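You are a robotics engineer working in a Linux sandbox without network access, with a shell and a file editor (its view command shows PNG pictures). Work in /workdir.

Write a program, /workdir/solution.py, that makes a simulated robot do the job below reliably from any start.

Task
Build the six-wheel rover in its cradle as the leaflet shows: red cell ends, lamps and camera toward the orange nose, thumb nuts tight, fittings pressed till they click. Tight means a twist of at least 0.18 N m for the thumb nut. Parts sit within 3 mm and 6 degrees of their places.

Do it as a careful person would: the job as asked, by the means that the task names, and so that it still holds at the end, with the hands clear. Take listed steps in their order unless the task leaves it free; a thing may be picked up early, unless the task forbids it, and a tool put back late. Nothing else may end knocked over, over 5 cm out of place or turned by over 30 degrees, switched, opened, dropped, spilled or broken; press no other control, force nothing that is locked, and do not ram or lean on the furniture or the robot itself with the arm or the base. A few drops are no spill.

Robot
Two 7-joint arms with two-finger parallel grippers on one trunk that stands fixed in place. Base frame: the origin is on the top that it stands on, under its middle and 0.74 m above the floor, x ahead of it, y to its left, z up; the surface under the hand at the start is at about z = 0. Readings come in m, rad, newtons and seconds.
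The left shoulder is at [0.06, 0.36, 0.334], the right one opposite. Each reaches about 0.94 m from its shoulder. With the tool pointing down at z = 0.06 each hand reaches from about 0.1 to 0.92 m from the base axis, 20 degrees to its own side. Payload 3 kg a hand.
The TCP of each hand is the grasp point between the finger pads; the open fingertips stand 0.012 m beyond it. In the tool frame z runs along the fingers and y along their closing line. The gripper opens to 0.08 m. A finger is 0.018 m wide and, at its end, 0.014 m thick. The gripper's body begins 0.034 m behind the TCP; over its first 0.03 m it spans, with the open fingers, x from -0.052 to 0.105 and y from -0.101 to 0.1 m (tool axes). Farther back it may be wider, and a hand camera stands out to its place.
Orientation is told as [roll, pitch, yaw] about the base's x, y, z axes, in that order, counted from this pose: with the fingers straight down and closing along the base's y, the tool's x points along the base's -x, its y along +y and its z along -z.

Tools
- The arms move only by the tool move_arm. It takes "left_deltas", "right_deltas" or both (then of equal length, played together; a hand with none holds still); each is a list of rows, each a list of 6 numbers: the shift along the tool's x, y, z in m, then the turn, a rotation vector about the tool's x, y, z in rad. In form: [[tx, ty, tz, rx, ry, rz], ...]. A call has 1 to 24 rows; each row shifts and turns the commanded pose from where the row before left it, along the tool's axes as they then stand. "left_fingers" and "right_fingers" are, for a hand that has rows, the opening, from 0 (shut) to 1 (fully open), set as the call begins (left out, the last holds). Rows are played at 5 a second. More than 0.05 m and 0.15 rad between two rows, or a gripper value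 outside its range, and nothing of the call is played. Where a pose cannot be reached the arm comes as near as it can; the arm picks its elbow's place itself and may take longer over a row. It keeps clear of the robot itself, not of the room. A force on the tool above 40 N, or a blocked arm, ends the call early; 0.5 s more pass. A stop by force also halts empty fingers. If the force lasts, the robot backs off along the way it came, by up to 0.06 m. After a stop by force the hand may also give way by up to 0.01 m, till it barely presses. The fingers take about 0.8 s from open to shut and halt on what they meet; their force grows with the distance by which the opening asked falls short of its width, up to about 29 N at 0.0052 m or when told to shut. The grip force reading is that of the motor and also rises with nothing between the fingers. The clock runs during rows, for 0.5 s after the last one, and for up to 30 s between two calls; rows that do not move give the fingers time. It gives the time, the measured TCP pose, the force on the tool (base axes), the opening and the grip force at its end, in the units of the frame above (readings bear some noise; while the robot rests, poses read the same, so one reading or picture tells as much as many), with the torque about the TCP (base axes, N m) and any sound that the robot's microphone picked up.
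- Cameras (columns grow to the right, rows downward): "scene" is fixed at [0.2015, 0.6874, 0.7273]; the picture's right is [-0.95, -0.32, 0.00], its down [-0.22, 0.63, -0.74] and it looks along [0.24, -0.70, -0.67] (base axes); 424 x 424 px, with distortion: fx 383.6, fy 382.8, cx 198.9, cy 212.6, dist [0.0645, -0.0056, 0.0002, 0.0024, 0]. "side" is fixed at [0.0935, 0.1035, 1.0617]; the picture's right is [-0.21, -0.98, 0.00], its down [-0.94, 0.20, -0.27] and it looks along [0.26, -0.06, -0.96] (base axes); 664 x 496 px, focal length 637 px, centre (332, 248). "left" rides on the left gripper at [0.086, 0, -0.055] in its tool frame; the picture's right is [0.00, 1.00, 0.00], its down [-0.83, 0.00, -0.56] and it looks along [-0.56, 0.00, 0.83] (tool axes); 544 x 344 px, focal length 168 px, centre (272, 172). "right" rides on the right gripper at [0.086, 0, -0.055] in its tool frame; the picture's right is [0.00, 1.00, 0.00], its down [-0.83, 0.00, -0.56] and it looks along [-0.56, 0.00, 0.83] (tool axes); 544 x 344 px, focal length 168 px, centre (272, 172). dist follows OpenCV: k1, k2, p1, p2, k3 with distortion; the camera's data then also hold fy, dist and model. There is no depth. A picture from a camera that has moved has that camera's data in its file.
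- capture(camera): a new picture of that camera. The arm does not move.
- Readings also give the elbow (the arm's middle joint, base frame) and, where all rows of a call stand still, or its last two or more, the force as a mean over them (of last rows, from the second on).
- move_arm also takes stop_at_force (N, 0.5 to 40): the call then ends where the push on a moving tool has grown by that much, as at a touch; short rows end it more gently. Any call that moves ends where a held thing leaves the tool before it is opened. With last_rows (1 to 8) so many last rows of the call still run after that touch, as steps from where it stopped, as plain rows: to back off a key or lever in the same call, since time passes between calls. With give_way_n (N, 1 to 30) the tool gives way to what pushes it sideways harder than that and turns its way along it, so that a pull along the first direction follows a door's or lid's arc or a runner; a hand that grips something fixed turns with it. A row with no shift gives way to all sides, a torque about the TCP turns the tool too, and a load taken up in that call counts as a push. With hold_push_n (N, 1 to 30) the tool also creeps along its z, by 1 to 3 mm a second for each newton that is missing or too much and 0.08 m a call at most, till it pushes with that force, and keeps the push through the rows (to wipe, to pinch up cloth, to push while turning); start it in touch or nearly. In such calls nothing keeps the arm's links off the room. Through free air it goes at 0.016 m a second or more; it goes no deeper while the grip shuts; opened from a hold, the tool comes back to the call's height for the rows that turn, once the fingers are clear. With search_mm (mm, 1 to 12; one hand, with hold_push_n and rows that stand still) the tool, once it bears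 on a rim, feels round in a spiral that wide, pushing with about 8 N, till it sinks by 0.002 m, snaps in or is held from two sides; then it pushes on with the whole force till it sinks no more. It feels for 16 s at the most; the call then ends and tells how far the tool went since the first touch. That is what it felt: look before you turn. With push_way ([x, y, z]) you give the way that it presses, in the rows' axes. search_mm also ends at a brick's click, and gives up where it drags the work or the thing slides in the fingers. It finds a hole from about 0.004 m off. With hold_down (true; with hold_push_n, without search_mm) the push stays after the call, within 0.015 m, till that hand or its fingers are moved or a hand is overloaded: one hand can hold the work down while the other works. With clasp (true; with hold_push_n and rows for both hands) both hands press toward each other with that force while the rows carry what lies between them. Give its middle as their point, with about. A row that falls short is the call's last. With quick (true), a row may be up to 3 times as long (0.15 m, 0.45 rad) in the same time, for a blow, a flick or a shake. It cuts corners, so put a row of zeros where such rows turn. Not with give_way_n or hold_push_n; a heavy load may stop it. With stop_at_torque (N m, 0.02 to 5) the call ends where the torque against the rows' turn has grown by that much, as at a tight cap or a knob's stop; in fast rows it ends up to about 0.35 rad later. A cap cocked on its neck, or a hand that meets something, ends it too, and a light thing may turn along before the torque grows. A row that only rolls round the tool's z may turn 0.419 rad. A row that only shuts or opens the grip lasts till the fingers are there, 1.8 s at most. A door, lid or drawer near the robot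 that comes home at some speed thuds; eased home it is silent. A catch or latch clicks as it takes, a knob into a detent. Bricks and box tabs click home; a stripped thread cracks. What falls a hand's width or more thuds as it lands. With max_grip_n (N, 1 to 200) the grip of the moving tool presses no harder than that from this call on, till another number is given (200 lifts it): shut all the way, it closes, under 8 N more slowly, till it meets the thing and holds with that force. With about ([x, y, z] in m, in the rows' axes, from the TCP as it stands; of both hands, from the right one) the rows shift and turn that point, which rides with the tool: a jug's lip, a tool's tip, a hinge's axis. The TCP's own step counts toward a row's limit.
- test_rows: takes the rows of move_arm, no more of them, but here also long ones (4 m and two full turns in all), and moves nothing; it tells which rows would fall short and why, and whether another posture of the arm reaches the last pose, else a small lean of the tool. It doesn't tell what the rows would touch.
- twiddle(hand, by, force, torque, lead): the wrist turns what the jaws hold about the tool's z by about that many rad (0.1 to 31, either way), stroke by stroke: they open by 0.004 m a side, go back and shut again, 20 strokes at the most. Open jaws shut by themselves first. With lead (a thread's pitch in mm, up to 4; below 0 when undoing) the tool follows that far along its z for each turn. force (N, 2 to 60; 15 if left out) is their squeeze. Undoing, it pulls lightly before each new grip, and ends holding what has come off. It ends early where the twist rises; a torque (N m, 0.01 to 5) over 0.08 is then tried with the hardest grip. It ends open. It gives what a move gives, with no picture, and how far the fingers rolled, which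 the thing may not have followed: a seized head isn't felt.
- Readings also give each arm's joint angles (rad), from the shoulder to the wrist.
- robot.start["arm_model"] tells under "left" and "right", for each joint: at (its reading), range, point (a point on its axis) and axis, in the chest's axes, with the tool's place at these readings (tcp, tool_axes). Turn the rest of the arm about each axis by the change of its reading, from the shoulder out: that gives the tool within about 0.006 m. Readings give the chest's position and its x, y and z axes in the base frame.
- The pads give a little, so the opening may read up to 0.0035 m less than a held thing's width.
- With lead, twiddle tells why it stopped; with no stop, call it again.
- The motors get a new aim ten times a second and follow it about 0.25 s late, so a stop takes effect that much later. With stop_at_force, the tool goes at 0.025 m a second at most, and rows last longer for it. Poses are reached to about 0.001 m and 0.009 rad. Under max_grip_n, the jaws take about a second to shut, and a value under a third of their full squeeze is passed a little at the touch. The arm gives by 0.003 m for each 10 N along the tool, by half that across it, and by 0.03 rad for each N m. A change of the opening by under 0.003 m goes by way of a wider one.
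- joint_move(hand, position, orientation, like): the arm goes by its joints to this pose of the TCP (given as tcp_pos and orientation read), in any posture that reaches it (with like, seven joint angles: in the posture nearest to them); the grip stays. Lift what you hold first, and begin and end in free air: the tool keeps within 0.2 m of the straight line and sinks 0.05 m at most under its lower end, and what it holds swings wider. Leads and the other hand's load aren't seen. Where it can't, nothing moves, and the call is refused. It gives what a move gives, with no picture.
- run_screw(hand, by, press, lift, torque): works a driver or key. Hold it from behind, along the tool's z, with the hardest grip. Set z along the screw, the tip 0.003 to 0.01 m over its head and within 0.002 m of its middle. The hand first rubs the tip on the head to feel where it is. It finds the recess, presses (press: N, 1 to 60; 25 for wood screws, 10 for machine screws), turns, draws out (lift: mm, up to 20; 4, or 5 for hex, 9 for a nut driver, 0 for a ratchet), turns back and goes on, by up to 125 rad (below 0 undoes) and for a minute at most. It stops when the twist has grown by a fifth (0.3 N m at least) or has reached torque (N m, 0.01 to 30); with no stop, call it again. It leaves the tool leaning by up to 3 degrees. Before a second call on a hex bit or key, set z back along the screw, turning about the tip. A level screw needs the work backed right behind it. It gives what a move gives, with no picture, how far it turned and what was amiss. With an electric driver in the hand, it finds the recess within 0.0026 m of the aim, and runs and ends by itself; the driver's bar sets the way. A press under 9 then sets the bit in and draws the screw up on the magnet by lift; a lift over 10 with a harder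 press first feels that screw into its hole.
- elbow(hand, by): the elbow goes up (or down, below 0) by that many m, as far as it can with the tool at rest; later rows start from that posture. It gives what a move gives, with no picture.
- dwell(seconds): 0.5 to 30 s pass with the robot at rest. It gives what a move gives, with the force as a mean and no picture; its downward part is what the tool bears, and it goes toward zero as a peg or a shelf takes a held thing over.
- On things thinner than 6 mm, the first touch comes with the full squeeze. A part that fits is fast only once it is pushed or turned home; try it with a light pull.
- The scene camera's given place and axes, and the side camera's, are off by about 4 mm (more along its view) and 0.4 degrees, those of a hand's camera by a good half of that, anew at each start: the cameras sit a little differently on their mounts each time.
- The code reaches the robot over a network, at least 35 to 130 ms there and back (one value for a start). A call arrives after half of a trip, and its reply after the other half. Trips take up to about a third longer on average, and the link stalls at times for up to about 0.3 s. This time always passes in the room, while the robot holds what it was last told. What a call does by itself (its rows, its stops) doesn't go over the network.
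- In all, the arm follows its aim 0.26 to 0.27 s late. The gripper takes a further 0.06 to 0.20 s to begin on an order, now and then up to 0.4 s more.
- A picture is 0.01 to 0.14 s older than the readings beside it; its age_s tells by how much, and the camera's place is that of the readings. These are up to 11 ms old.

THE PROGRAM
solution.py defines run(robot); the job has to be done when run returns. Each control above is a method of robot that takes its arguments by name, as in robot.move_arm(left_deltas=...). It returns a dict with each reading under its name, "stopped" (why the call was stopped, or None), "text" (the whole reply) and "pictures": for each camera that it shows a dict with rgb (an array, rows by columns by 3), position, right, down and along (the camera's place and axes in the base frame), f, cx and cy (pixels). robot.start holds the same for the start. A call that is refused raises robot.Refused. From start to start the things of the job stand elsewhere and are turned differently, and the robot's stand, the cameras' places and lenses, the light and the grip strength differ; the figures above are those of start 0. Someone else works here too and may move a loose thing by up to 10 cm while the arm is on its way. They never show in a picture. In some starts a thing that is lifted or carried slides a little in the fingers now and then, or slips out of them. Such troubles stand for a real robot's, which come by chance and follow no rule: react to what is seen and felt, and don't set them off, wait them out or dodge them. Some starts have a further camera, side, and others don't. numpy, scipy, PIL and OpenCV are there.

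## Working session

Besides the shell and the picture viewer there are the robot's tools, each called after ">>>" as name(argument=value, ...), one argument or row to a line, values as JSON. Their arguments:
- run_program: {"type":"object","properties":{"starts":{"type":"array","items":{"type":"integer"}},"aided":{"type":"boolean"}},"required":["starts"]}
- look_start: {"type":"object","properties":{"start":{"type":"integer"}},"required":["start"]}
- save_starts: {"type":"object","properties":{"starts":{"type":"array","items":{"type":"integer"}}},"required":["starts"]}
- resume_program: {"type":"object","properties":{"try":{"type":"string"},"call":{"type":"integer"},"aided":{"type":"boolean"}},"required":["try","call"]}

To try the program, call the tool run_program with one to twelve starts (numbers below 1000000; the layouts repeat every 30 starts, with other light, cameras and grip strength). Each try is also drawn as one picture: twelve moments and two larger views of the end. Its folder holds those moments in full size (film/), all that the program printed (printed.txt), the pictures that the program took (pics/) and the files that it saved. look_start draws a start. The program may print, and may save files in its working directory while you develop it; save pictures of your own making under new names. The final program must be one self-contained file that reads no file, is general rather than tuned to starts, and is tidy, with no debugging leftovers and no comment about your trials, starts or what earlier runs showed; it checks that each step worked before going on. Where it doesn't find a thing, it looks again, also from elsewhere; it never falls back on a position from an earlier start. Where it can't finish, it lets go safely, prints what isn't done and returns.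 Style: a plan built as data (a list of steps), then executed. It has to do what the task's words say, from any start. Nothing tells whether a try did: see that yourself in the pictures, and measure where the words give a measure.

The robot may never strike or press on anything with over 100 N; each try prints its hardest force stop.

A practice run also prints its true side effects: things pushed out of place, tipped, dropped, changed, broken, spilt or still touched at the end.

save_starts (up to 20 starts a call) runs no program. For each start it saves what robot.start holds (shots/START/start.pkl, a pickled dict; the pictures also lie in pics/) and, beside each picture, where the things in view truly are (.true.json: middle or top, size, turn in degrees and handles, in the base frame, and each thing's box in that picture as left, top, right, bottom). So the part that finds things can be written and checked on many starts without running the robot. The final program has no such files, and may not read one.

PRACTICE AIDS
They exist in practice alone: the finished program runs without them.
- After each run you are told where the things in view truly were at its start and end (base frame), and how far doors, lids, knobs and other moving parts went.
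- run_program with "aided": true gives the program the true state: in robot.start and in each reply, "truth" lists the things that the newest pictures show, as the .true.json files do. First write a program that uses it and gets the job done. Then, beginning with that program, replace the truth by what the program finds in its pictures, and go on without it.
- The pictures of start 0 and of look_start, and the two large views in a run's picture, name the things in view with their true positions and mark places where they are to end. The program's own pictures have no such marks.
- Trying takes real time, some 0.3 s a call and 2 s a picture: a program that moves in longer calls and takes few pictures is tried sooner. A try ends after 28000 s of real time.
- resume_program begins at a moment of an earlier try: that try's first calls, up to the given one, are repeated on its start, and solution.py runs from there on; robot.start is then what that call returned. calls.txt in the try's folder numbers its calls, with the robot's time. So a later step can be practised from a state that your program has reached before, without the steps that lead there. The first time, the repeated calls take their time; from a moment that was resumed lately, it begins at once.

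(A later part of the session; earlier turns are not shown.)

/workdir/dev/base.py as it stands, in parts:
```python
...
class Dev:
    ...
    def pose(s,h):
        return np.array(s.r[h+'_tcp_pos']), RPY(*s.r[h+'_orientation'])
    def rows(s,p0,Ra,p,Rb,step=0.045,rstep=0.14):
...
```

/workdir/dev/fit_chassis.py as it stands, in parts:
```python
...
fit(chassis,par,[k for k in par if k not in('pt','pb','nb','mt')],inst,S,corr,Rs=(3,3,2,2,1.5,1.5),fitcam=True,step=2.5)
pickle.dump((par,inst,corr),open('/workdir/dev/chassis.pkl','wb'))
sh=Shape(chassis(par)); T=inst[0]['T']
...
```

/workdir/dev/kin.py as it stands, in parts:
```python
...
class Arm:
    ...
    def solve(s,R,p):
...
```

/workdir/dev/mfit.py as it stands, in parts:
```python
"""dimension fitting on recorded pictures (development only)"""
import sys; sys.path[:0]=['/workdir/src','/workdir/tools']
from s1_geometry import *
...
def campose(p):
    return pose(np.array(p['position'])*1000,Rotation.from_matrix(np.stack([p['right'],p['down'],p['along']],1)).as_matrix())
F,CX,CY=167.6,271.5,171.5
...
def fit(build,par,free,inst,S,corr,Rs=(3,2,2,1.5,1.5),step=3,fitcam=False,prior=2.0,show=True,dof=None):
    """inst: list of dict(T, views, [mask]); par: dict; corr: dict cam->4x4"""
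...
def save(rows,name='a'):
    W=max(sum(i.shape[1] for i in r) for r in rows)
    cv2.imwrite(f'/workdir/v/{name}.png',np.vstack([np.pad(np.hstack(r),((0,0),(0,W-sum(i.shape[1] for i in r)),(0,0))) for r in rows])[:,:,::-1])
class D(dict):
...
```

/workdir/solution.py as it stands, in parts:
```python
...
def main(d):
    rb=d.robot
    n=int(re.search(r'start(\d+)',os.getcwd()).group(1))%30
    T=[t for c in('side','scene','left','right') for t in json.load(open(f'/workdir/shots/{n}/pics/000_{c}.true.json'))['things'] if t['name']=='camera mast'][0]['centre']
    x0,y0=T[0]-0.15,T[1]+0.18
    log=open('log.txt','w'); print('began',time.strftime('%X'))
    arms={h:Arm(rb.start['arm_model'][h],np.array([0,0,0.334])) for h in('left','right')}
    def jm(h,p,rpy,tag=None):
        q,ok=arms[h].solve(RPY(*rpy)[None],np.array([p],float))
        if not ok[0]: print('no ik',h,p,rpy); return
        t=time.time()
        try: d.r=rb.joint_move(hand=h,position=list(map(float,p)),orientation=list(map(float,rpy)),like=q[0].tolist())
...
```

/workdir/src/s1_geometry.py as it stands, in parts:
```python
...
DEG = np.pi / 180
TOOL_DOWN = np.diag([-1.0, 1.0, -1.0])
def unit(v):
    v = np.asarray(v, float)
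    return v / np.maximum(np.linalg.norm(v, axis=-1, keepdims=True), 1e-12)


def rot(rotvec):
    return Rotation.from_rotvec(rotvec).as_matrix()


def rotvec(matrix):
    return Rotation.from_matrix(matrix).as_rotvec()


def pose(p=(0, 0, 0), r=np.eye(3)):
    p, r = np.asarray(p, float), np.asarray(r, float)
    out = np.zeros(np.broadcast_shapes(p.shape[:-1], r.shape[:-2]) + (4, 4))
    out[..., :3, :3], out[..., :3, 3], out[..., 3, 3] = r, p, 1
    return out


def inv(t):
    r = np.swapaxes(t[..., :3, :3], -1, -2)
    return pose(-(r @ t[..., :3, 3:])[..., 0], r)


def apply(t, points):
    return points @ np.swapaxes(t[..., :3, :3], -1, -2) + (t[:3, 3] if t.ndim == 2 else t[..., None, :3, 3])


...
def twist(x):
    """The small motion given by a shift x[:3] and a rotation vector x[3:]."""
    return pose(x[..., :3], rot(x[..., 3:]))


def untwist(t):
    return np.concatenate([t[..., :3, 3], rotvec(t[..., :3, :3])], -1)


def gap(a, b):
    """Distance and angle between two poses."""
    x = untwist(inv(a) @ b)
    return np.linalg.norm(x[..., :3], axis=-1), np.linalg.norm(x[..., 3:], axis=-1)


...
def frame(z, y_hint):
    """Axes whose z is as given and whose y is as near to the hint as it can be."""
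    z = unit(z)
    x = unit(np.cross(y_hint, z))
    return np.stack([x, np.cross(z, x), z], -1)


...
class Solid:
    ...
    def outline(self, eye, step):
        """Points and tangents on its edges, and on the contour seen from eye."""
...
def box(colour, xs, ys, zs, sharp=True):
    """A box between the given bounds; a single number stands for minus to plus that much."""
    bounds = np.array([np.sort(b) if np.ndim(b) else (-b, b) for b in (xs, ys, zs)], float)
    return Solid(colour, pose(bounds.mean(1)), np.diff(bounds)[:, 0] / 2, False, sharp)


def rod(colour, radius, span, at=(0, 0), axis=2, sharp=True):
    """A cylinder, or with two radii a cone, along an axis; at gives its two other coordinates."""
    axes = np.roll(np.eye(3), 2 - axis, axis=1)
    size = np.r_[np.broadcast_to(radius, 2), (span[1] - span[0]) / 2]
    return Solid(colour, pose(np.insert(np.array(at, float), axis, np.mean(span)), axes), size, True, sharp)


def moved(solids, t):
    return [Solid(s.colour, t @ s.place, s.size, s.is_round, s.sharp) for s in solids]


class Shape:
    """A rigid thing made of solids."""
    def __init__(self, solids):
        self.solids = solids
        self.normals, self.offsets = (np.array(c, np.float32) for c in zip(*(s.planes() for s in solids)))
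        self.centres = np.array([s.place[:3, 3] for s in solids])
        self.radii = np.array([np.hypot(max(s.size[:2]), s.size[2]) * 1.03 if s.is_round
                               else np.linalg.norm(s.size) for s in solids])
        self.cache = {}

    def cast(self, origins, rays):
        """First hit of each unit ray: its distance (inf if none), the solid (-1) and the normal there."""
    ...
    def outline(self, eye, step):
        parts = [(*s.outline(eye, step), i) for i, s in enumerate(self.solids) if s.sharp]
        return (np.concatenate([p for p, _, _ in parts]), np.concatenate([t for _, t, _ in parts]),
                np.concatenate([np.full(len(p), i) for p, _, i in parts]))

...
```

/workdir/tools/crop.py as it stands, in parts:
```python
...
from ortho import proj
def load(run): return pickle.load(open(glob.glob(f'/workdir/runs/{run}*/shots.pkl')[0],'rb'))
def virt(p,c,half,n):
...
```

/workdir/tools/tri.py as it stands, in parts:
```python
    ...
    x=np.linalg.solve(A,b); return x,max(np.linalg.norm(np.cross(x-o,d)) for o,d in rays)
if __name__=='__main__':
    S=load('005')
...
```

```bash
cd /workdir; cat > src/s2_models.py <<'E'
from s1_geometry import *  # SECTION

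# ======================================================================================
# What the things look like.  The world frame is the cradle's: origin on the table under
# the middle of the chassis, x toward the nose, z up.  A part's own frame has its origin
# in the middle of its foot and, once the part is built in, its x toward the nose.
# ======================================================================================

MAT_TOP, PLATE_TOP, BLOCK_TOP, DECK_FOOT, DECK_TOP = 10.0, 35.0, 47.0, 62.0, 66.0
BOTH = (1, -1)


def pegs(colour, spots, z):
    return [s for at in spots for s in (rod(colour, 2.45, (z, z + 7), at), rod(colour, (2.45, 1.5), (z + 7, z + 9), at))]


def holes(spots, z=0.0, radius=3.0):
    return [rod('black', radius, (z - 0.05, z + 0.05), at) for at in spots]


def chassis_solids():
    z = PLATE_TOP
    solids = [box('teal', 104.7, 49.9, (z - 5, z))]
    for side, colour in ((1, 'blue'), (-1, 'yellow')):
        solids += pegs(colour, [(x + 9 * e, 36 * side) for x in (-70, 0, 70) for e in BOTH], z)
    for e, colour in ((1, 'orange'), (-1, 'teal')):
        solids += [box(colour, (104.7 * e, 139.8 * e), 24.8, (z - 5, BLOCK_TOP)),
                   rod('teal', 7, (z, DECK_FOOT), (96 * e, 0)),
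                   rod('steel', 3, (DECK_FOOT, z + 41), (96 * e, 0)),
                   rod('steel', (3, 2), (z + 41, z + 44), (96 * e, 0), sharp=False)]
        solids += pegs(colour, [(128 * e, 14), (128 * e, -14)], BLOCK_TOP)
        solids += [box('teal', (92.2 * e, 99.8 * e), (34.2 * f, 41.8 * f), (z, DECK_FOOT)) for f in BOTH]
        for x in (18 * e, 62 * e):
            solids += [box('black', (x - 2.5, x + 2.5), 12.2, (z, z + 4), sharp=False)]
            solids += [box('black', (x - 2.5, x + 2.5), (9.5 * f, 12.2 * f), (z, z + 8.3)) for f in BOTH]
    for x, colour in ((74.3, 'red'), (-5.6, 'red'), (5.6, 'steel'), (-74.3, 'steel')):
        solids += [box(colour, (x - 0.6, x + 0.6), 6, (z, z + 15), sharp=False)]
    return solids


def cradle_solids():
    solids = [box('wood', 139.8, 47.9, (MAT_TOP, PLATE_TOP - 5))]
    return solids + [box('wood', (32.1 * e, 37.9 * e), (50.6 * f, 56.4 * f), (MAT_TOP, PLATE_TOP))
                     for e in BOTH for f in BOTH]


def ground_solids():
    return [box('table', 900, (-500, 500), (-30, 0), sharp=False), box('mat', 375, (-125, 188), (0, MAT_TOP), sharp=False)]


def furniture_solids():
    """The rails and pins on the mat, the leaflet behind it, the bin and the cloth at its ends."""
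    solids = [box('wood', (175 * e, 375 * e), (-38, -12), (MAT_TOP, 27)) for e in BOTH]
    solids += moved([box('paper', (-211, 205), (0, 297), (-2, 0))], pose((0, 221, 0), rot(61.3 * DEG * X)))
    solids += [box('bin', (-645, -406), (-115, 182), (0, 100), sharp=False)]
    return solids


def wheel_solids(colour):
    return [box(colour, 16.8, 12.8, (0, 23.8)), box('white', 9, 7.1, (23.8, 23.9)),
            rod('black', 28.4, (17, 35), (0, 11.3), 1), rod('mint', 17.8, (35, 36.3), (0, 11.3), 1),
            rod('black', 4, (12.8, 17), (0, 11.3), 1, sharp=False)] + holes([(9, 0), (-9, 0)])


def cell_solids():
    return [rod('green', 9, (-32, 20), (0, 9), 0), rod('red', 8.9, (20, 32), (0, 9), 0)]


def bumper_solids():
    return [box('black', 8.8, 27.8, (0, 15.8)), box('red', 6, 25, (15.8, 16))]


def lamp_solids():
    return ([box('cream', 8.8, 27.8, (0, 17.8))] + holes([(0, 14), (0, -14)])
            + [rod('steel', 5.5, (8.8, 12), (y, 9), 0) for y in (-18, 0, 18)])


def deck_solids():
    return ([box('cream', 112, 47, (0, 4)), box('orange', 29.6, 11.7, (4, 25.7)),
             rod('cream', 14.4, (4, 11.2), (60, -27)), rod('cream', 12.2, (11.2, 11.25), (60, -27))]
            + holes([(96, 0), (-96, 0)], 4, 3.4) + pegs('orange', [(14, 0), (-14, 0)], 25.7)
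            + pegs('cream', [(56, 28), (68, 28), (-63.5, 27), (-64, -30)], 4))


def nut_solids():
    return [rod('orange', 12.1, (0, 12))] + holes([(0, 0)], 12) + holes([(0, 0)])


def canister_solids():
    return [rod('steel', 11.5, (0, 26)), rod('red', 12.3, (26, 32))]


def panel_solids():
    return [box('black', 24, 10, (0, 12), sharp=False), box('white', 38, 29, (12, 15)), box('navy', 36, 27, (15, 15.1))]


def mast_solids():
    return ([box('cream', 11.9, 8.9, (0, 11)), box('cream', 5.7, 5.7, (11, 78)), box('cream', 10.9, 7.9, (78, 81))]
            + pegs('cream', [(6, 0), (-6, 0)], 81) + holes([(6, 0), (-6, 0)]))


def whip_solids():
    return [rod('black', 9, (0, 17.5)), rod('black', 2, (17.5, 70)), rod('red', 3.4, (70, 77), sharp=False)]


def dish_solids():
    return [rod('white', 9, (0, 18)), rod('white', 4.5, (18, 25)), rod('white', (10, 21), (25, 34)),
            rod('white', 2, (34, 44), sharp=False)] + holes([(0, 0)])


def camera_solids():
    return ([box('teal', 11.9, 20.9, (0, 21.6))] + holes([(6, 0), (-6, 0)])
            + [s for f in BOTH for s in (rod('cream', 7.2, (11.9, 16), (10.5 * f, 12), 0),
                                         rod('black', 4.8, (16, 16.1), (10.5 * f, 12), 0))])


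def finger_solids(opening):
    """Both fingers in the tool frame."""
    h = opening / 2
    return [box('hand', half, (h * e, (h + thick) * e), zs) for e in BOTH
            for half, thick, zs in ((9, 14.5, (-5, 12)), (9.5, 21, (-16, -5)), (10.5, 26.5, (-36, -16)))]


def palm_solids():
    """The gripper's body with the camera, in the tool frame."""
    return [box('hand', 21, 101, (-50, -34)), box('hand', 32, 103, (-110, -50)), box('hand', (-52, -30), 17, (-90, -42)),
            box('hand', (68, 105), 18, (-78, -38)), box('hand', (30, 90), 15, (-110, -58))]
E
cat > src/s3_vision.py <<'E'
from s2_models import *  # SECTION

# ======================================================================================
# Pictures: drawing what is expected in them, and measuring a thing's pose by its edges.
# ======================================================================================


@dataclass(eq=False)
class Body:
    """A shape at a place in the world."""
    shape: Shape
    place: np.ndarray


class View:
    """One picture of a hand's camera."""

    def __init__(self, hand, picture):
        self.hand, self.opening = hand, hand.opening
        self.rgb = picture['rgb'].astype(np.float32)
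        self.height, self.width = self.rgb.shape[:2]
        self.focal, self.centre = picture['f'], np.array([picture['cx'], picture['cy']]) - 0.5
        axes = np.stack([picture['right'], picture['down'], picture['along']], 1)
        self.reported = pose(1000 * np.array(picture['position']), rot(rotvec(axes)))
        self.free = self.clear_of_gripper()

    @property
    def camera(self):
        return self.hand.base @ self.reported @ self.hand.mount_error

    @property
    def tool(self):
        return self.hand.base @ self.reported @ inv(self.hand.mount)

    def clear_of_gripper(self):
        gripper = Shape(finger_solids(self.opening) + palm_solids()[:2])
        _, index = self.draw([Body(gripper, self.tool)])
        free = cv2.erode((index < 0).astype(np.uint8), np.ones((7, 7), np.uint8), borderValue=0)
        return free > 0

    def pixels(self, points):
        """Pixels and depths of points given in the camera's frame."""
        depth = np.maximum(points[..., 2], 1e-3)
        return points[..., :2] / depth[..., None] * self.focal + self.centre, depth

    def project(self, points):
        return self.pixels(apply(inv(self.camera), points))

    def rays(self, pixels):
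        return unit(np.c_[(pixels - self.centre) / self.focal, np.ones(len(pixels))])

    def read(self, image, pixels):
        """The image's values at the pixels; those outside it read its border."""
        u, v = np.moveaxis(np.rint(pixels).clip(0, [self.width - 1, self.height - 1]).astype(np.intp), -1, 0)
        return image[v, u]

    def draw(self, bodies):
        """Inverse depth and the number of the nearest solid (-1: none) at every pixel."""
        nearness = np.zeros((self.height, self.width), np.float32)
        index = np.full(nearness.shape, -1, np.int16)
        xs = ((np.arange(self.width) - self.centre[0]) / self.focal).astype(np.float32)
        ys = ((np.arange(self.height) - self.centre[1]) / self.focal).astype(np.float32)[:, None]
        numbers = itertools.count()
        for body in bodies:
            shape, eye = body.shape, inv(body.place) @ self.camera
            corners, depths = self.pixels(apply(inv(eye), shape.corners))
            boxes = np.c_[corners.min(1), corners.max(1) + 2].clip(0, [self.width, self.height] * 2).astype(int)
            boxes[depths.min(1) < 1] = 0, 0, self.width, self.height
            room = shape.offsets - shape.normals @ eye[:3, 3]
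            slopes = (shape.normals @ eye[:3, :3] / np.where(room == 0, 1e-6, room)[..., None]).astype(np.float32)
            for solid, (u0, v0, u1, v1), planes, sides, depth, number in zip(shape.solids, boxes, slopes, room, depths, numbers):
                if u0 >= u1 or v0 >= v1 or depth.max() < 1 or sides.min() >= 0:
                    continue
                entry, leave = np.inf, np.float32(0)
                for (a, b, c), side in zip(planes[:None if solid.is_round else 6], sides):
                    w = a * xs[u0:u1] + (b * ys[v0:v1] + c)
                    entry, leave = (np.minimum(entry, w), leave) if side < 0 else (entry, np.maximum(leave, w))
                hit = (entry > leave) & (entry > nearness[v0:v1, u0:u1])
                nearness[v0:v1, u0:u1][hit], index[v0:v1, u0:u1][hit] = entry[hit], number
        return nearness, index

    def edges_of(self, body, cover, spacing):
        """The body's edges that should show: points, tangents (in its frame) and weights.

        cover is the inverse depth of whatever else may stand in front of it."""
        shape, eye = body.shape, inv(body.place) @ self.camera
        origin = eye[:3, 3]
        step = spacing * np.linalg.norm(origin - shape.centres, axis=1).clip(60).mean() / self.focal
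        points, tangents, owner = shape.outline(origin, step)
        pixels, depth = self.pixels(apply(inv(eye), points))
        keep = np.nonzero((depth > 20) & self.read(self.free, pixels) & (self.read(cover, pixels) * (depth - 4) < 1))[0]
        away = points[keep] - origin
        keep = keep[shape.cast(origin, unit(away))[0] > np.linalg.norm(away, axis=1) - 0.8]
        points, tangents, owner, pixels = points[keep], tangents[keep], owner[keep], pixels[keep]
        across = self.across(inv(eye), points, tangents)
        sides = [shape.cast(origin, self.rays(pixels + s * across) @ eye[:3, :3].T)[1:] for s in (-2.5, -1.2, 1.2, 2.5)]
        colours = np.array([s.colour for s in shape.solids] + ['none'])
        far_a, near_a, near_b, far_b = (colours[solid] for solid, _ in sides)
        crease = (sides[1][1] * sides[2][1]).sum(1) < 0.5
        keep = (((sides[1][0] == owner) | (sides[2][0] == owner)) & ((near_a != near_b) | crease)
                & (far_a == near_a) & (far_b == near_b))
        return points[keep], tangents[keep], np.where(near_a != near_b, 1.0, 0.5)[keep]

    def across(self, to_camera, points, tangents):
        along = unit(self.pixels(apply(to_camera, points + 0.1 * tangents))[0] - self.pixels(apply(to_camera, points))[0])
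        return np.c_[-along[:, 1], along[:, 0]]

    def nearest_edge(self, pixels, across, reach):
        """How far across from each pixel the picture has an edge, and how clear that edge is (0 to 1)."""
        steps = np.arange(-reach - 1.5, reach + 1.6, 0.5)
        grid = pixels[:, None] + steps[:, None] * across[:, None]
        profile = 0
        for aside in (-0.8, 0, 0.8):
            at = (grid + aside * np.c_[across[:, 1], -across[:, 0]][:, None]).astype(np.float32)
            profile = profile + cv2.remap(self.rgb, at[..., 0], at[..., 1], cv2.INTER_CUBIC) / 3
        profile = profile.clip(1, 255)
        level = profile.mean((1, 2), keepdims=True)
        light = level * (profile / level) ** 2.2 / 2.2
        slope, steps = np.linalg.norm(light[:, 4:] - light[:, :-4], axis=2), steps[2:-2]
        peak = (slope[:, 1:-1] > slope[:, 2:]) & (slope[:, 1:-1] >= slope[:, :-2])
        merit = peak * slope[:, 1:-1] ** 0.7 * np.exp(-0.5 * (steps[1:-1] / (0.6 * reach)) ** 2)
        row, best = np.arange(len(pixels)), merit.argmax(1) + 1
        a, b, c = (slope[row, best + k] for k in (-1, 0, 1))
        return (steps[best] + 0.25 * (a - c) / np.minimum(a - 2 * b + c, -1e-6),
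                (merit.max(1) > 0) * np.clip((b - 4) / 20, 0, 1))


def stiffness(shift, turn):
    """The weight of a belief that a pose is right within so many mm and degrees."""
    return np.diag(1 / np.r_[np.broadcast_to(shift, 3), np.broadcast_to(turn, 3) * DEG] ** 2)


def fit_edges(body, views, covers, belief, reaches=(4, 3, 2, 1.5), spacing=2.5, calibrate=None):
    """The body's place that best matches the pictures' edges, and the share of its edges that were found.

    With calibrate (a hand), the seat of that hand's camera is corrected along with it."""
    place, support, edges, fresh = body.place, 0.0, None, None
    prior = np.zeros((12, 12))
    prior[:6, :6], prior[6:, 6:] = belief, stiffness(5, 0.4)
    for reach in reaches:
        if fresh is None or np.any(np.array(gap(fresh, place)) > (2, 0.06)):
            edges, fresh = [v.edges_of(Body(body.shape, place), c, spacing) for v, c in zip(views, covers)], place
        rows = []
        for view, (points, tangents, weights) in zip(views, edges):
            if len(points):
                to_camera = inv(view.camera) @ place
                seen = apply(to_camera, points)
                (pixels, depth), across = view.pixels(seen), view.across(to_camera, points, tangents)
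                miss, clear = view.nearest_edge(pixels, across, reach)
                slope = np.c_[across, -(across * seen[:, :2]).sum(1) / depth] * (view.focal / depth)[:, None]
                own = slope @ to_camera[:3, :3]
                mount = -np.c_[slope, np.cross(seen, slope)] * (calibrate is not None)
                rows.append(np.c_[own, np.cross(points, own), mount, miss, clear, weights])
        if not rows:
            break
        rows = np.concatenate(rows)
        jacobian, (miss, clear, weights) = rows[:, :12], rows[:, 12:].T
        drift = np.r_[untwist(inv(body.place) @ place), untwist(calibrate.mount_error) if calibrate else np.zeros(6)]
        step = np.zeros(12)
        for width in (0.8, 0.6, 0.4, 0.3, 0.3):
            w = clear * weights / (1 + ((miss - jacobian @ step) / (width * reach)) ** 2) ** 2
            step = np.linalg.solve(jacobian.T @ (jacobian * w[:, None]) + prior, jacobian.T @ (w * miss) - prior @ drift)
        place = place @ twist(step[:6])
        support = np.average((np.abs(miss - jacobian @ step) < 0.7) * np.minimum(1, 4 * clear), weights=weights)
        if calibrate:
            calibrate.mount_error = calibrate.mount_error @ twist(step[6:])
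    return place, support
E
python3 - <<'E'
s=open('/workdir/src/s1_geometry.py').read()
s=s.replace("""        self.cache = {}
""","""        signs = np.array(list(itertools.product((-1, 1), repeat=3)))
        halves = [np.r_[[max(s.size[:2]) * 1.03] * 2, s.size[2]] if s.is_round else s.size for s in solids]
        self.corners = np.array([apply(s.place, signs * half) for s, half in zip(solids, halves)])
        self.cache = {}
""")
open('/workdir/src/s1_geometry.py','w').write(s)
E
cat > dev/off.py <<'E'
"""offline helpers: recorded pictures as Views"""
import sys,glob,pickle,time,json; sys.path[:0]=['/workdir/src','/workdir/tools','/workdir/dev']
from s3_vision import *
np.set_printoptions(suppress=True,precision=2,linewidth=160)
def rd_pose(r,h): return pose(1000*np.array(r[h+'_tcp_pos']),Rotation.from_euler('xyz',r[h+'_orientation']).as_matrix()@TOOL_DOWN)
def pic_pose(p): return pose(1000*np.array(p['position']),rot(rotvec(np.stack([p['right'],p['down'],p['along']],1))))
class H:
    def __init__(s,name,n):
        st=pickle.load(open(f'/workdir/shots/{n%30}/start.pkl','rb'))
        s.name=name; s.opening=80; s.mount_error=pose(); s.base=pose()
def station(n):
    T=[t for c in('side','scene','left','right') for t in json.load(open(f'/workdir/shots/{n%30}/pics/000_{c}.true.json'))['things'] if t['name']=='camera mast'][0]['centre']
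    return pose((T[0]*1000-150,T[1]*1000+180,0),rot(-90*DEG*Z))
def load(run):
    d=glob.glob(f'/workdir/runs/{run}')[0]; n=int(d.split('start')[-1])
    S=pickle.load(open(d+'/shots.pkl','rb')); hands={h:H(h,n) for h in('left','right')}
    for h in hands.values():
        h.base=inv(station(n))
        M=[untwist(inv(rd_pose(s['read'],h.name))@pic_pose(s['pic'])) for s in S if s['cam']==h.name]
        if M: h.mount=twist(np.median(M,0))
    V=[]
    for s in S:
        h=hands[s['cam']]; h.opening=1000*s['read'][h.name+'_opening']; v=View(h,s['pic']); v.tag=s['tag']; v.truth=s.get('truth'); V.append(v)
    return n,hands,V
def u8(v): return (255*(v.rgb/255.)**0.8).astype(np.uint8)
def over(v,bodies,sc=2,step=2.):
    im=cv2.resize(u8(v),None,fx=sc,fy=sc,interpolation=cv2.INTER_CUBIC)
    near,_=v.draw(bodies); near=cv2.erode(near,np.ones((3,3)))
    for b in bodies:
        eye=apply(inv(b.place),v.camera[:3,3]); 
        if not any(s.sharp for s in b.shape.solids): continue
        P=apply(b.place,b.shape.outline(eye,step)[0]); uv,z=v.project(P)
        k=(z>10)&(v.read(near,uv)*(z-1.5)<1); uv=np.rint((uv[k]+0.5)*sc-0.5).astype(int); uv=uv[(uv>=0).all(1)&(uv<im.shape[1::-1]).all(1)]
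        im[uv[:,1],uv[:,0]]=(255,255,0)
    return im
def zoom(v,c,half,n=240,bodies=(),step=None):
    C=v.camera; d=unit(c-C[:3,3]); D=np.linalg.norm(c-C[:3,3]); up=Z if abs(d[2])<0.97 else Y
    r=unit(np.cross(d,up)); dn=np.cross(d,r); g=(np.arange(n)-(n-1)/2)/(n/2)*half
    uv=v.project(c+g[None,:,None]*r+g[:,None,None]*dn)[0].astype(np.float32)
    im=cv2.remap(u8(v),uv[...,0],uv[...,1],cv2.INTER_CUBIC)
    for b in bodies:
        eye=apply(inv(b.place),C[:3,3]); P=np.concatenate([s.outline(eye,step or half/20)[0] for s in b.shape.solids])
        P=P[b.shape.cast(eye,unit(P-eye))[0]>np.linalg.norm(P-eye,axis=1)-0.8]; q=apply(b.place,P)-C[:3,3]
        uv=np.rint(np.c_[q@r,q@dn]/(q@d)[:,None]*D/half*n/2+(n-1)/2).astype(int); uv=uv[(uv>=0).all(1)&(uv<n).all(1)]
        im[uv[:,1],uv[:,0]]=(255,255,0)
    return im
def label(im,t): cv2.putText(im,str(t),(3,14),0,0.45,(255,0,255),1); return im
def save(rows,name='a'):
    rows=[r for r in rows if len(r)]
    W=max(sum(i.shape[1] for i in r) for r in rows)
    cv2.imwrite(f'/workdir/v/{name}.png',np.vstack([np.pad(np.hstack(r),((0,0),(0,W-sum(i.shape[1] for i in r)),(0,0))) for r in rows])[:,:,::-1])
def grid(ims,cols,name='a'): save([ims[i:i+cols] for i in range(0,len(ims),cols)],name)
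def calib(hands,V,tags=('high','cal'),show=True):
    sh=Shape(chassis_solids()+cradle_solids())
    for h in hands.values():
        vs=[v for v in V if v.hand is h and v.tag in tags]; cov=[np.zeros_like(v.rgb[...,0]) for v in vs]; t=time.time()
        T,s=fit_edges(Body(sh,pose()),vs,cov,stiffness(20,(0.3,0.3,5)),(8,8,6,6,4,4,3,3,2,2,1.5,1.5),3,calibrate=h)
        h.base=inv(T)@h.base; x=untwist(h.mount_error); y=untwist(T)
        if show: print(h.name,'sup %.2f'%s,'mount',x[:3],x[3:]/DEG,'station',y[:3],y[3:]/DEG,'%.1fs'%(time.time()-t))
if __name__=='__main__':
    for r in (11,20,9,22,27,14):
        n,hands,V=load(f'008_start{r}'); print(n, untwist(hands['left'].mount)); calib(hands,V)
    B=[Body(Shape(chassis_solids()+cradle_solids()+furniture_solids()),pose())]
    ims=[over(V[i],B,1) for i in (0,1,2,3,4,7,10,16,17)]
    for im,i in zip(ims,(0,1,2,3,4,7,10,16,17)): im[~V[i].free]//=2
    grid(ims,3)
E
cd dev; export OMP_NUM_THREADS=1 OPENBLAS_NUM_THREADS=1; python3 off.py
```

```text
11 [ 85.99  -0.36 -53.67  -0.47  -0.47   1.52]
left sup 0.76 mount [-2.03  2.66 -1.17] [0.01 0.03 0.04] station [ 0.42 -0.59 -0.21] [ 0.08  0.   -0.03] 0.2s
right sup 0.78 mount [-0.31 -1.87  2.93] [0.02 0.24 0.18] station [-0.1  -0.83 -1.71] [-0.06 -0.05 -0.13] 0.2s
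20 [ 84.46  -0.38 -54.39  -0.47  -0.47   1.52]
left sup 0.80 mount [-1.34 -0.81 -3.81] [-0.34  0.16  0.11] station [ 0.33  0.96 -0.54] [ 0.01 -0.02  0.11] 0.2s
right sup 0.74 mount [ 1.37  1.27 -2.44] [-0.16  0.03  0.03] station [ 1.16  0.22 -2.26] [-0.05 -0.09 -0.02] 0.3s
9 [ 85.04   0.92 -54.11  -0.47  -0.47   1.52]
left sup 0.77 mount [-3.46 -1.32  0.75] [ 0.01 -0.1   0.25] station [-0.92  0.41 -0.38] [ 0.06 -0.03 -0.05] 0.2s
right sup 0.79 mount [-0.54 -0.07 -0.08] [ 0.03  0.2  -0.12] station [-0.46  1.05 -2.26] [-0.01 -0.08 -0.1 ] 0.3s
22 [ 84.6   -0.76 -54.09  -0.47  -0.47   1.52]
left sup 0.75 mount [-0.18 -0.4  -0.58] [-0.09  0.14 -0.25] station [ 0.56  1.02 -0.43] [ 0.02 -0.02  0.01] 0.2s
right sup 0.79 mount [-0.32 -0.64  3.38] [ 0.17  0.09 -0.11] station [ 1.22  0.25 -2.63] [-0.09  0.   -0.04] 0.3s
27 [ 85.81   0.81 -53.68  -0.47  -0.47   1.52]
left sup 0.79 mount [-1.93  0.08 -0.66] [-0.25  0.07  0.03] station [-1.18 -0.69 -0.93] [-0.02 -0.03  0.15] 0.2s
right sup 0.78 mount [ 0.2  -0.42 -4.78] [-0.07 -0.03 -0.19] station [-1.54  0.18 -1.78] [-0.04  0.01  0.08] 0.3s
14 [ 85.1    0.8  -54.16  -0.47  -0.47   1.52]
left sup 0.80 mount [-0.2   0.95 -3.33] [-0.26 -0.3  -0.05] station [-1.3  -0.12 -0.19] [-0.12  0.1   0.06] 0.2s
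right sup 0.76 mount [-0.16 -0.01  2.67] [ 0.22 -0.3   0.03] station [-0.79  0.43 -1.78] [-0.15 -0.   -0.07] 0.3s
```

View /workdir/v/a.png

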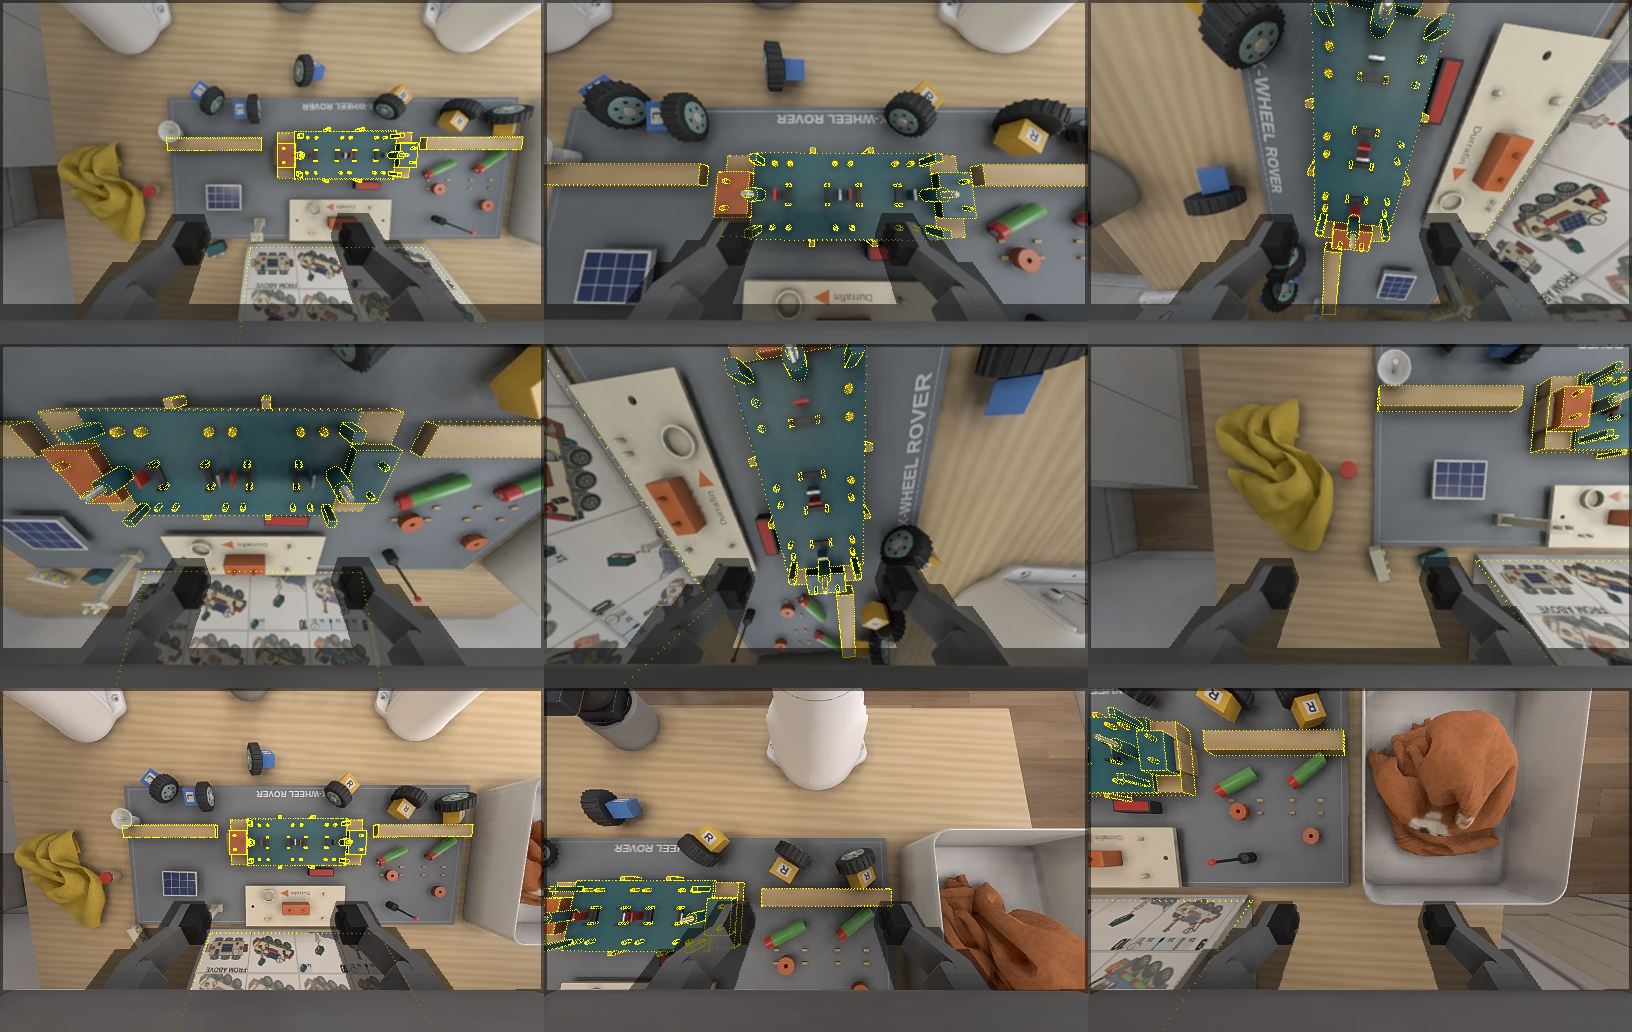

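```bash
cd /workdir/dev; cat > t5.py <<'E'
from off import *
def ortho(v,z,x0=-700,x1=700,y0=-400,y1=400,res=2.):
    Xs,Ys=np.meshgrid(np.arange(x0,x1,res),np.arange(y1,y0,-res)); P=np.stack([Xs,Ys,np.full_like(Xs,z)],-1)
    uv,d=v.project(P); w=v.read(v.free,uv)*(d>10)*(v.camera[2,3]/np.linalg.norm(P-v.camera[:3,3],axis=2))**12/v.camera[2,3]**2
    uv=uv.astype(np.float32); return cv2.remap(u8(v),uv[...,0],uv[...,1],cv2.INTER_CUBIC),w
ims=[]
for r in (11,20,9,22,27,14):
    n,hands,V=load(f'008_start{r}'); calib(hands,V,show=False)
    o=[ortho(v,5) for v in V if v.tag in('survey','high')]; b=np.argmax([w for _,w in o],0); im=np.take_along_axis(np.array([i for i,_ in o]),b[None,...,None],0)[0].copy()
    for x in range(-600,700,100): cv2.line(im,((x+700)//2,0),((x+700)//2,8),(255,0,255))
    for y in range(-300,400,100): cv2.line(im,(0,(400-y)//2),(8,(400-y)//2),(255,0,255))
    ims.append(label(im,r))
    T0=pose((0,221,0),rot(61.3*DEG*X)); sh=Shape([box('paper',208,(0,297),(-1,0))])
    vs=[v for v in V if v.tag in('survey','high','cal')]; cov=[np.zeros_like(v.rgb[...,0]) for v in vs]
    T,s=fit_edges(Body(sh,T0),vs,cov,stiffness(20,5),(8,8,6,6,4,4,3,3,2,2,1.5,1.5),3)
    print(r,'leaflet',T[:3,3],Rotation.from_matrix(T[:3,:3]).as_euler('xyz')/DEG,'%.2f'%s)
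grid(ims,2)
E
export OMP_NUM_THREADS=1 OPENBLAS_NUM_THREADS=1; python3 t5.py
```

```text
11 leaflet [ -6.89 211.98   5.35] [58.91 -0.29 -0.69] 0.85
20 leaflet [  1.81 207.91   8.39] [60.1   0.49  0.28] 0.75
9 leaflet [  2.41 207.99   8.48] [55.82 -0.71 -0.28] 0.77
22 leaflet [  5.9  219.09  -0.41] [56.98  0.01  0.16] 0.60
27 leaflet [ -1.5  209.11   5.26] [61.5  -0.16 -0.16] 0.83
14 leaflet [  1.42 208.79   8.33] [60.4  -1.02 -1.08] 0.73
```

View /workdir/v/a.png

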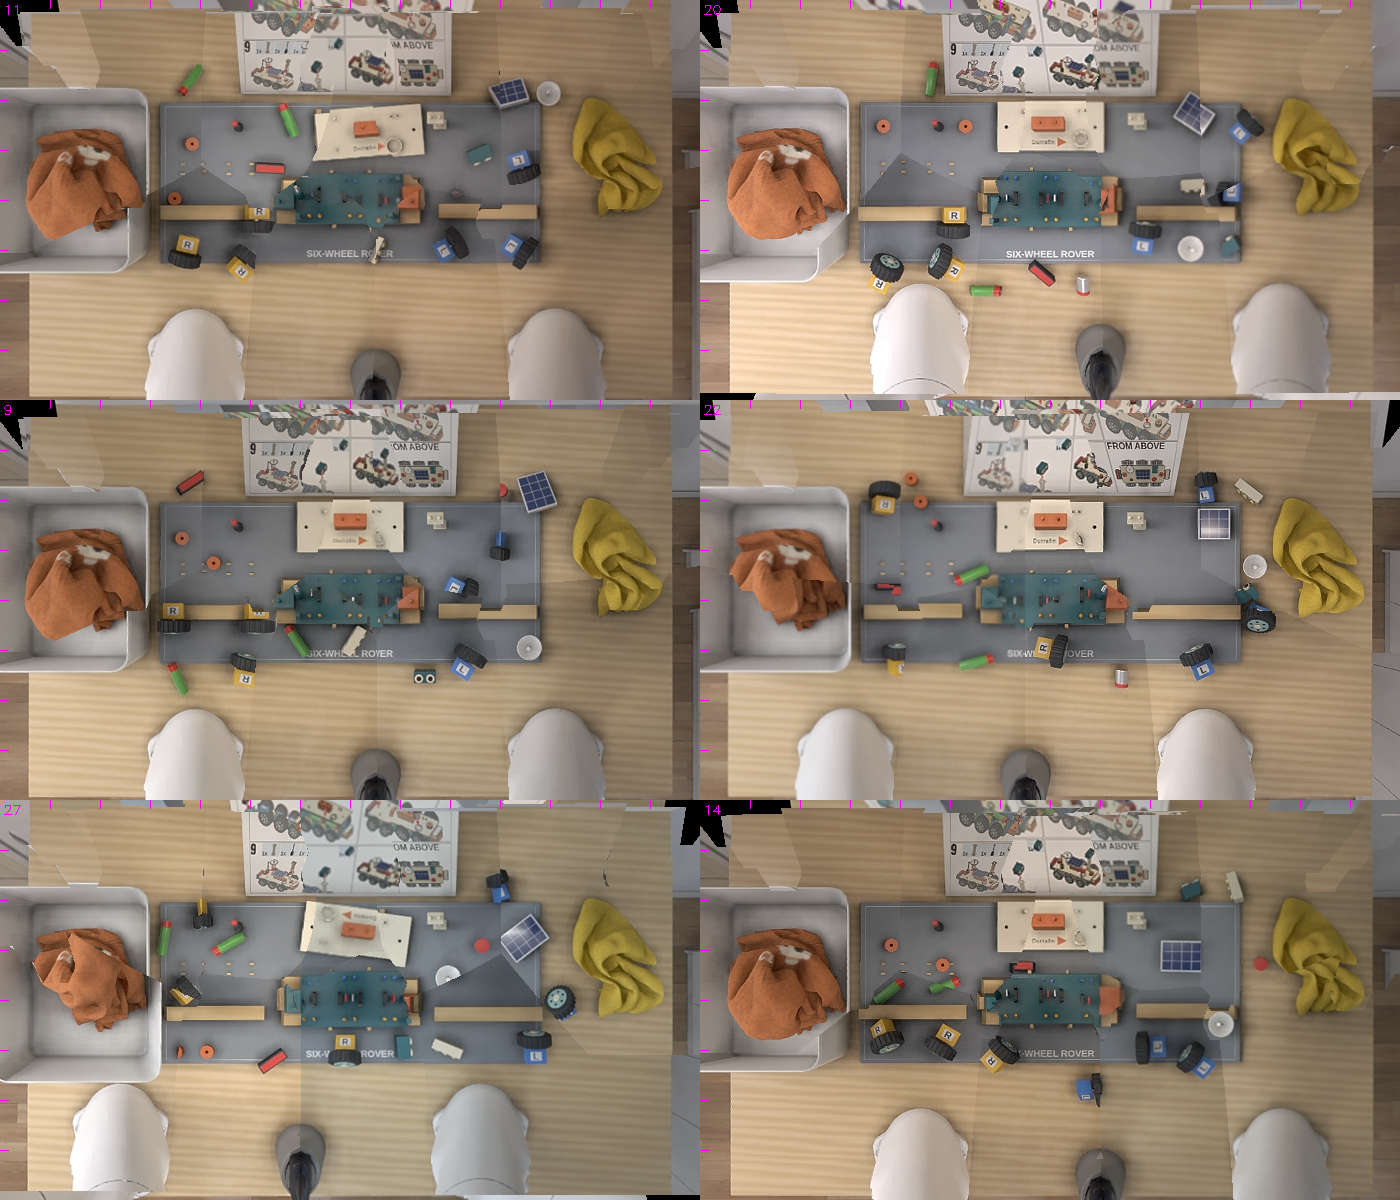

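```bash
cd /workdir/dev; cat > t6.py <<'E'
from off import *
import mfit
from mfit import D
def asS(V):
    return [dict(cam='c',pic=dict(rgb=v.rgb.astype(np.uint8),position=v.camera[:3,3]/1000,right=v.camera[:3,0],down=v.camera[:3,1],along=v.camera[:3,2],f=v.focal,cx=271.5,cy=171.5),mask=(lambda uv,v=v: v.read(v.free,uv))) for v in V]
if __name__=='__main__':
    VV=[]
    for r in (11,20,9,22,27,14):
        n,hands,V=load(f'008_start{r}'); calib(hands,V,show=False); VV+=V
    S=asS(VV); corr={'c':pose()}; allv=list(range(len(S))); fixed=[1e6]*3+[1e9]*3
    def leaf(p): p=D(p); return [box('paper',(p.x0,p.x1),(0,p.l),(-1,0))]
    par=dict(x0=-210,x1=210,l=297); inst=[dict(T=pose((0,208,8),rot(60*DEG*X)),views=allv,stiff=[1e6,.01,.01,10,1e9,1e9])]
    mfit.fit(leaf,par,list(par),inst,S,corr,Rs=(6,6,4,4,3,3,2,2,1.5),step=8,prior=20)
    Bl=Body(Shape(leaf(par)),inst[0]['T'])
    def rail(p): p=D(p); return [box('wood',(e*p.x0,e*p.x1),(p.y0,p.y1),(p.m,p.h)) for e in BOTH]+[box('mat',p.mx,(p.m0,p.m1),(0,p.m))]
    par=dict(x0=175,x1=375,y0=-38,y1=-12,h=27,m=10,mx=378,m0=-125,m1=190); inst=[dict(T=pose(),views=allv,stiff=fixed)]
    mfit.fit(rail,par,list(par),inst,S,corr,Rs=(4,4,3,3,2,2,1.5),step=8,prior=5)
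    Br=Body(Shape(rail(par)),pose())
    def bin_(p): p=D(p); return [box('bin',(p.x1-p.w,p.x1),(p.y0+40,p.y1-40),(p.h-2,p.h)),box('bin',(p.x0,p.x0+p.w),(p.y0+40,p.y1-40),(p.h-2,p.h)),box('bin',(p.x0+40,p.x1-40),(p.y0,p.y0+p.w),(p.h-2,p.h)),box('bin',(p.x0+40,p.x1-40),(p.y1-p.w,p.y1),(p.h-2,p.h))]
    par=dict(x0=-645,x1=-406,y0=-115,y1=182,h=100,w=3); inst=[dict(T=pose(),views=allv,stiff=fixed)]
    mfit.fit(bin_,par,[k for k in par if k!='w'],inst,S,corr,Rs=(8,8,8,6,6,4,4,3,3,2,2,1.5),step=8,prior=20)
    Bb=Body(Shape(bin_(par)),pose())
    grid([over(VV[i],[Bl,Br,Bb],1,4) for i in (3,4,8,12,16,17,18,19,36)],3)
E
export OMP_NUM_THREADS=1 OPENBLAS_NUM_THREADS=1; python3 t6.py
```

```text
rms 0.26 n 3473 good 0.74
x0=-209.86 x1=209.95 l=297.00(±20.0)
  T [ -0.  208.8   7.6] [59.64 -0.   -0.  ]
rms 0.22 n 19489 good 0.77
x0=175.30 x1=374.74 y0=-37.77 y1=-12.25 h=26.49 m=9.94 mx=379.18 m0=-124.57 m1=188.86
  T [ 0. -0. -0.] [ 0.01 -0.01 -0.  ]
rms 0.29 n 2976 good 0.58
x0=-662.96(±0.2) x1=-401.96 y0=-114.87 y1=195.19 h=90.04
  T [-0.  0. -0.] [-0.  0. -0.]
```

View /workdir/v/a.png

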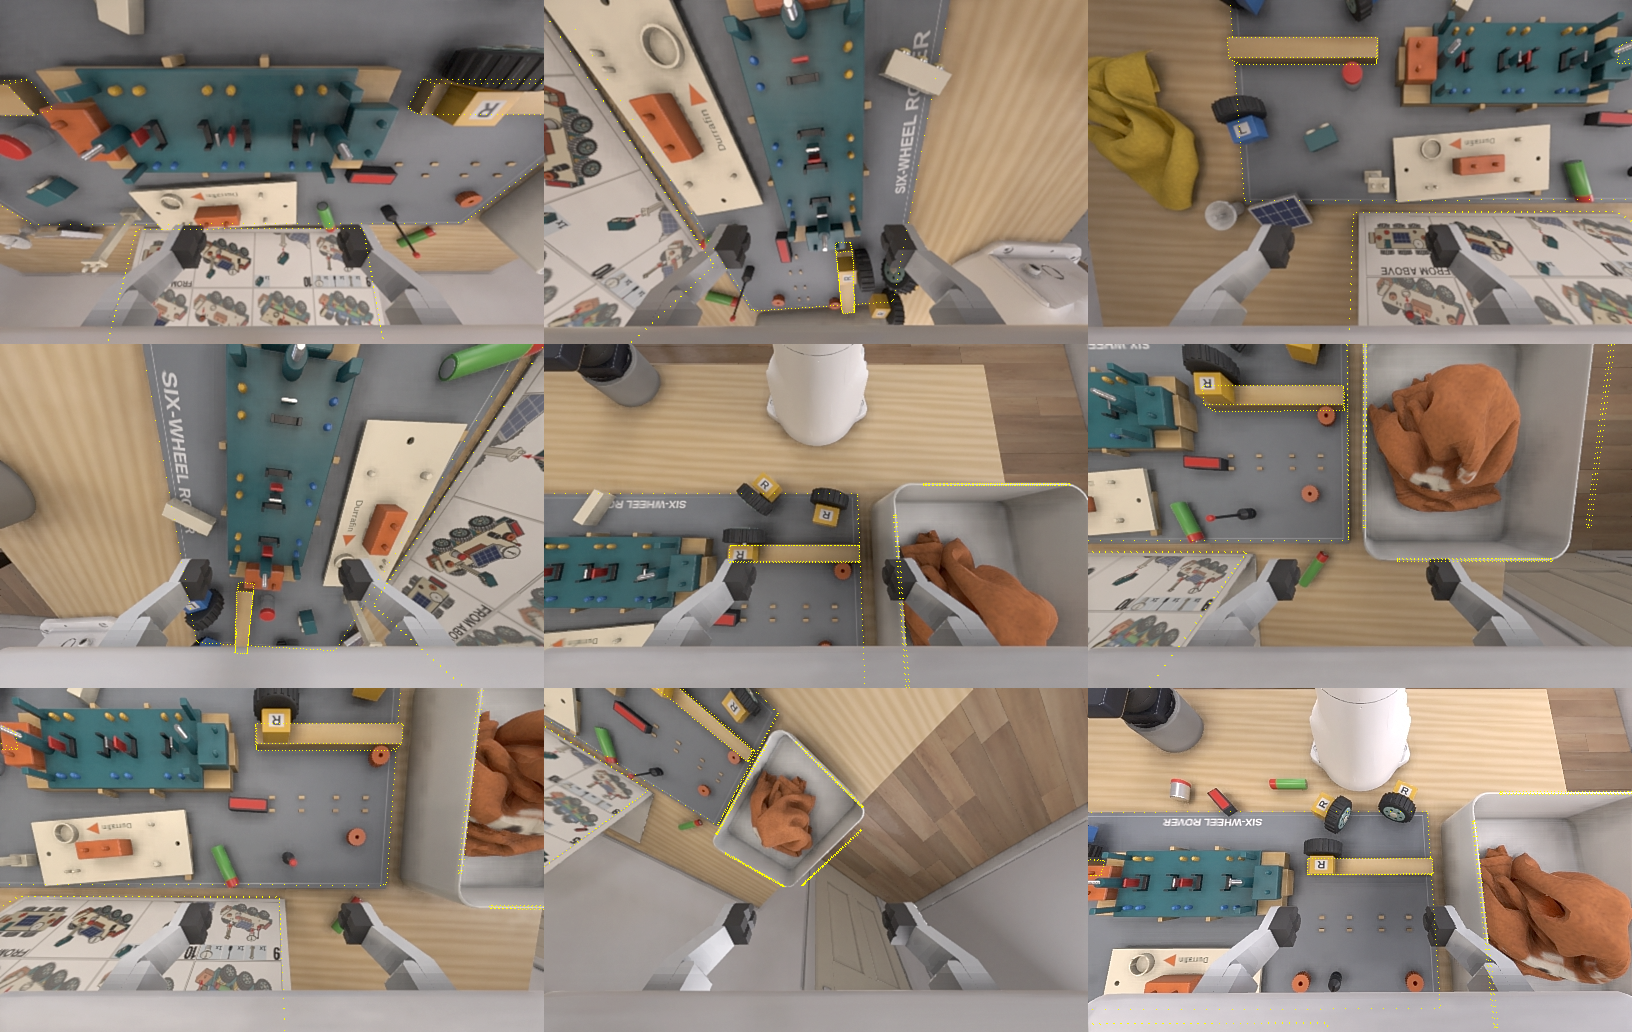

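```bash
cd /workdir/dev; cat > t7.py <<'E'
from t6 import *
VV=[]
for r in (11,20,9,22,27,14):
    n,hands,V=load(f'008_start{r}'); calib(hands,V,show=False); VV+=V
# photo-consistency: brightness along a line (rim is the brightest)
def scan(axis,rng,span):
    best=[]
    for z in range(80,135,2):
        for a in rng:
            t=np.linspace(*span,12); tot=[]
            def P(a): return np.c_[np.full(12,a),t,np.full(12,z)] if axis==0 else np.c_[t,np.full(12,a),np.full(12,z)]
            for v in VV[10:20]+VV[30:40]+VV[50:60]+VV[70:80]:
                uv,d=v.project(P(a)); ok=v.read(v.free,uv)&(d>20)
                if ok.sum()<3: continue
                g=v.rgb[...,2]; n=unit(v.project(P(a+1))[0]-uv)
                tot.append(np.mean((v.read(g,uv)-np.maximum(v.read(g,uv+3*n),v.read(g,uv-3*n)))[ok]))
            best.append((np.mean(tot) if tot else -99,z,a))
    print(sorted(best)[::-1][:4])
scan(0,range(-420,-395,2),(-60,120)); scan(0,range(-670,-620,3),(-60,120)); scan(1,range(-130,-100,2),(-600,-450)); scan(1,range(170,200,2),(-600,-450))
E
export OMP_NUM_THREADS=1 OPENBLAS_NUM_THREADS=1; python3 t7.py
```

```text
[(np.float32(39.467655), 88, -404), (np.float32(38.606426), 90, -404), (np.float32(20.913143), 80, -404), (np.float32(16.018631), 90, -402)]
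[(np.float32(64.14815), 90, -640), (np.float32(47.146297), 88, -643), (np.float32(42.071293), 92, -637), (np.float32(19.776852), 98, -637)]
[(np.float32(57.40741), 88, -114), (np.float32(53.93333), 86, -114), (np.float32(43.63426), 92, -112), (np.float32(40.144444), 84, -114)]
[(np.float32(33.300003), 88, 194), (np.float32(29.087036), 92, 192), (np.float32(26.053703), 84, 196), (np.float32(25.11111), 82, 196)]
```

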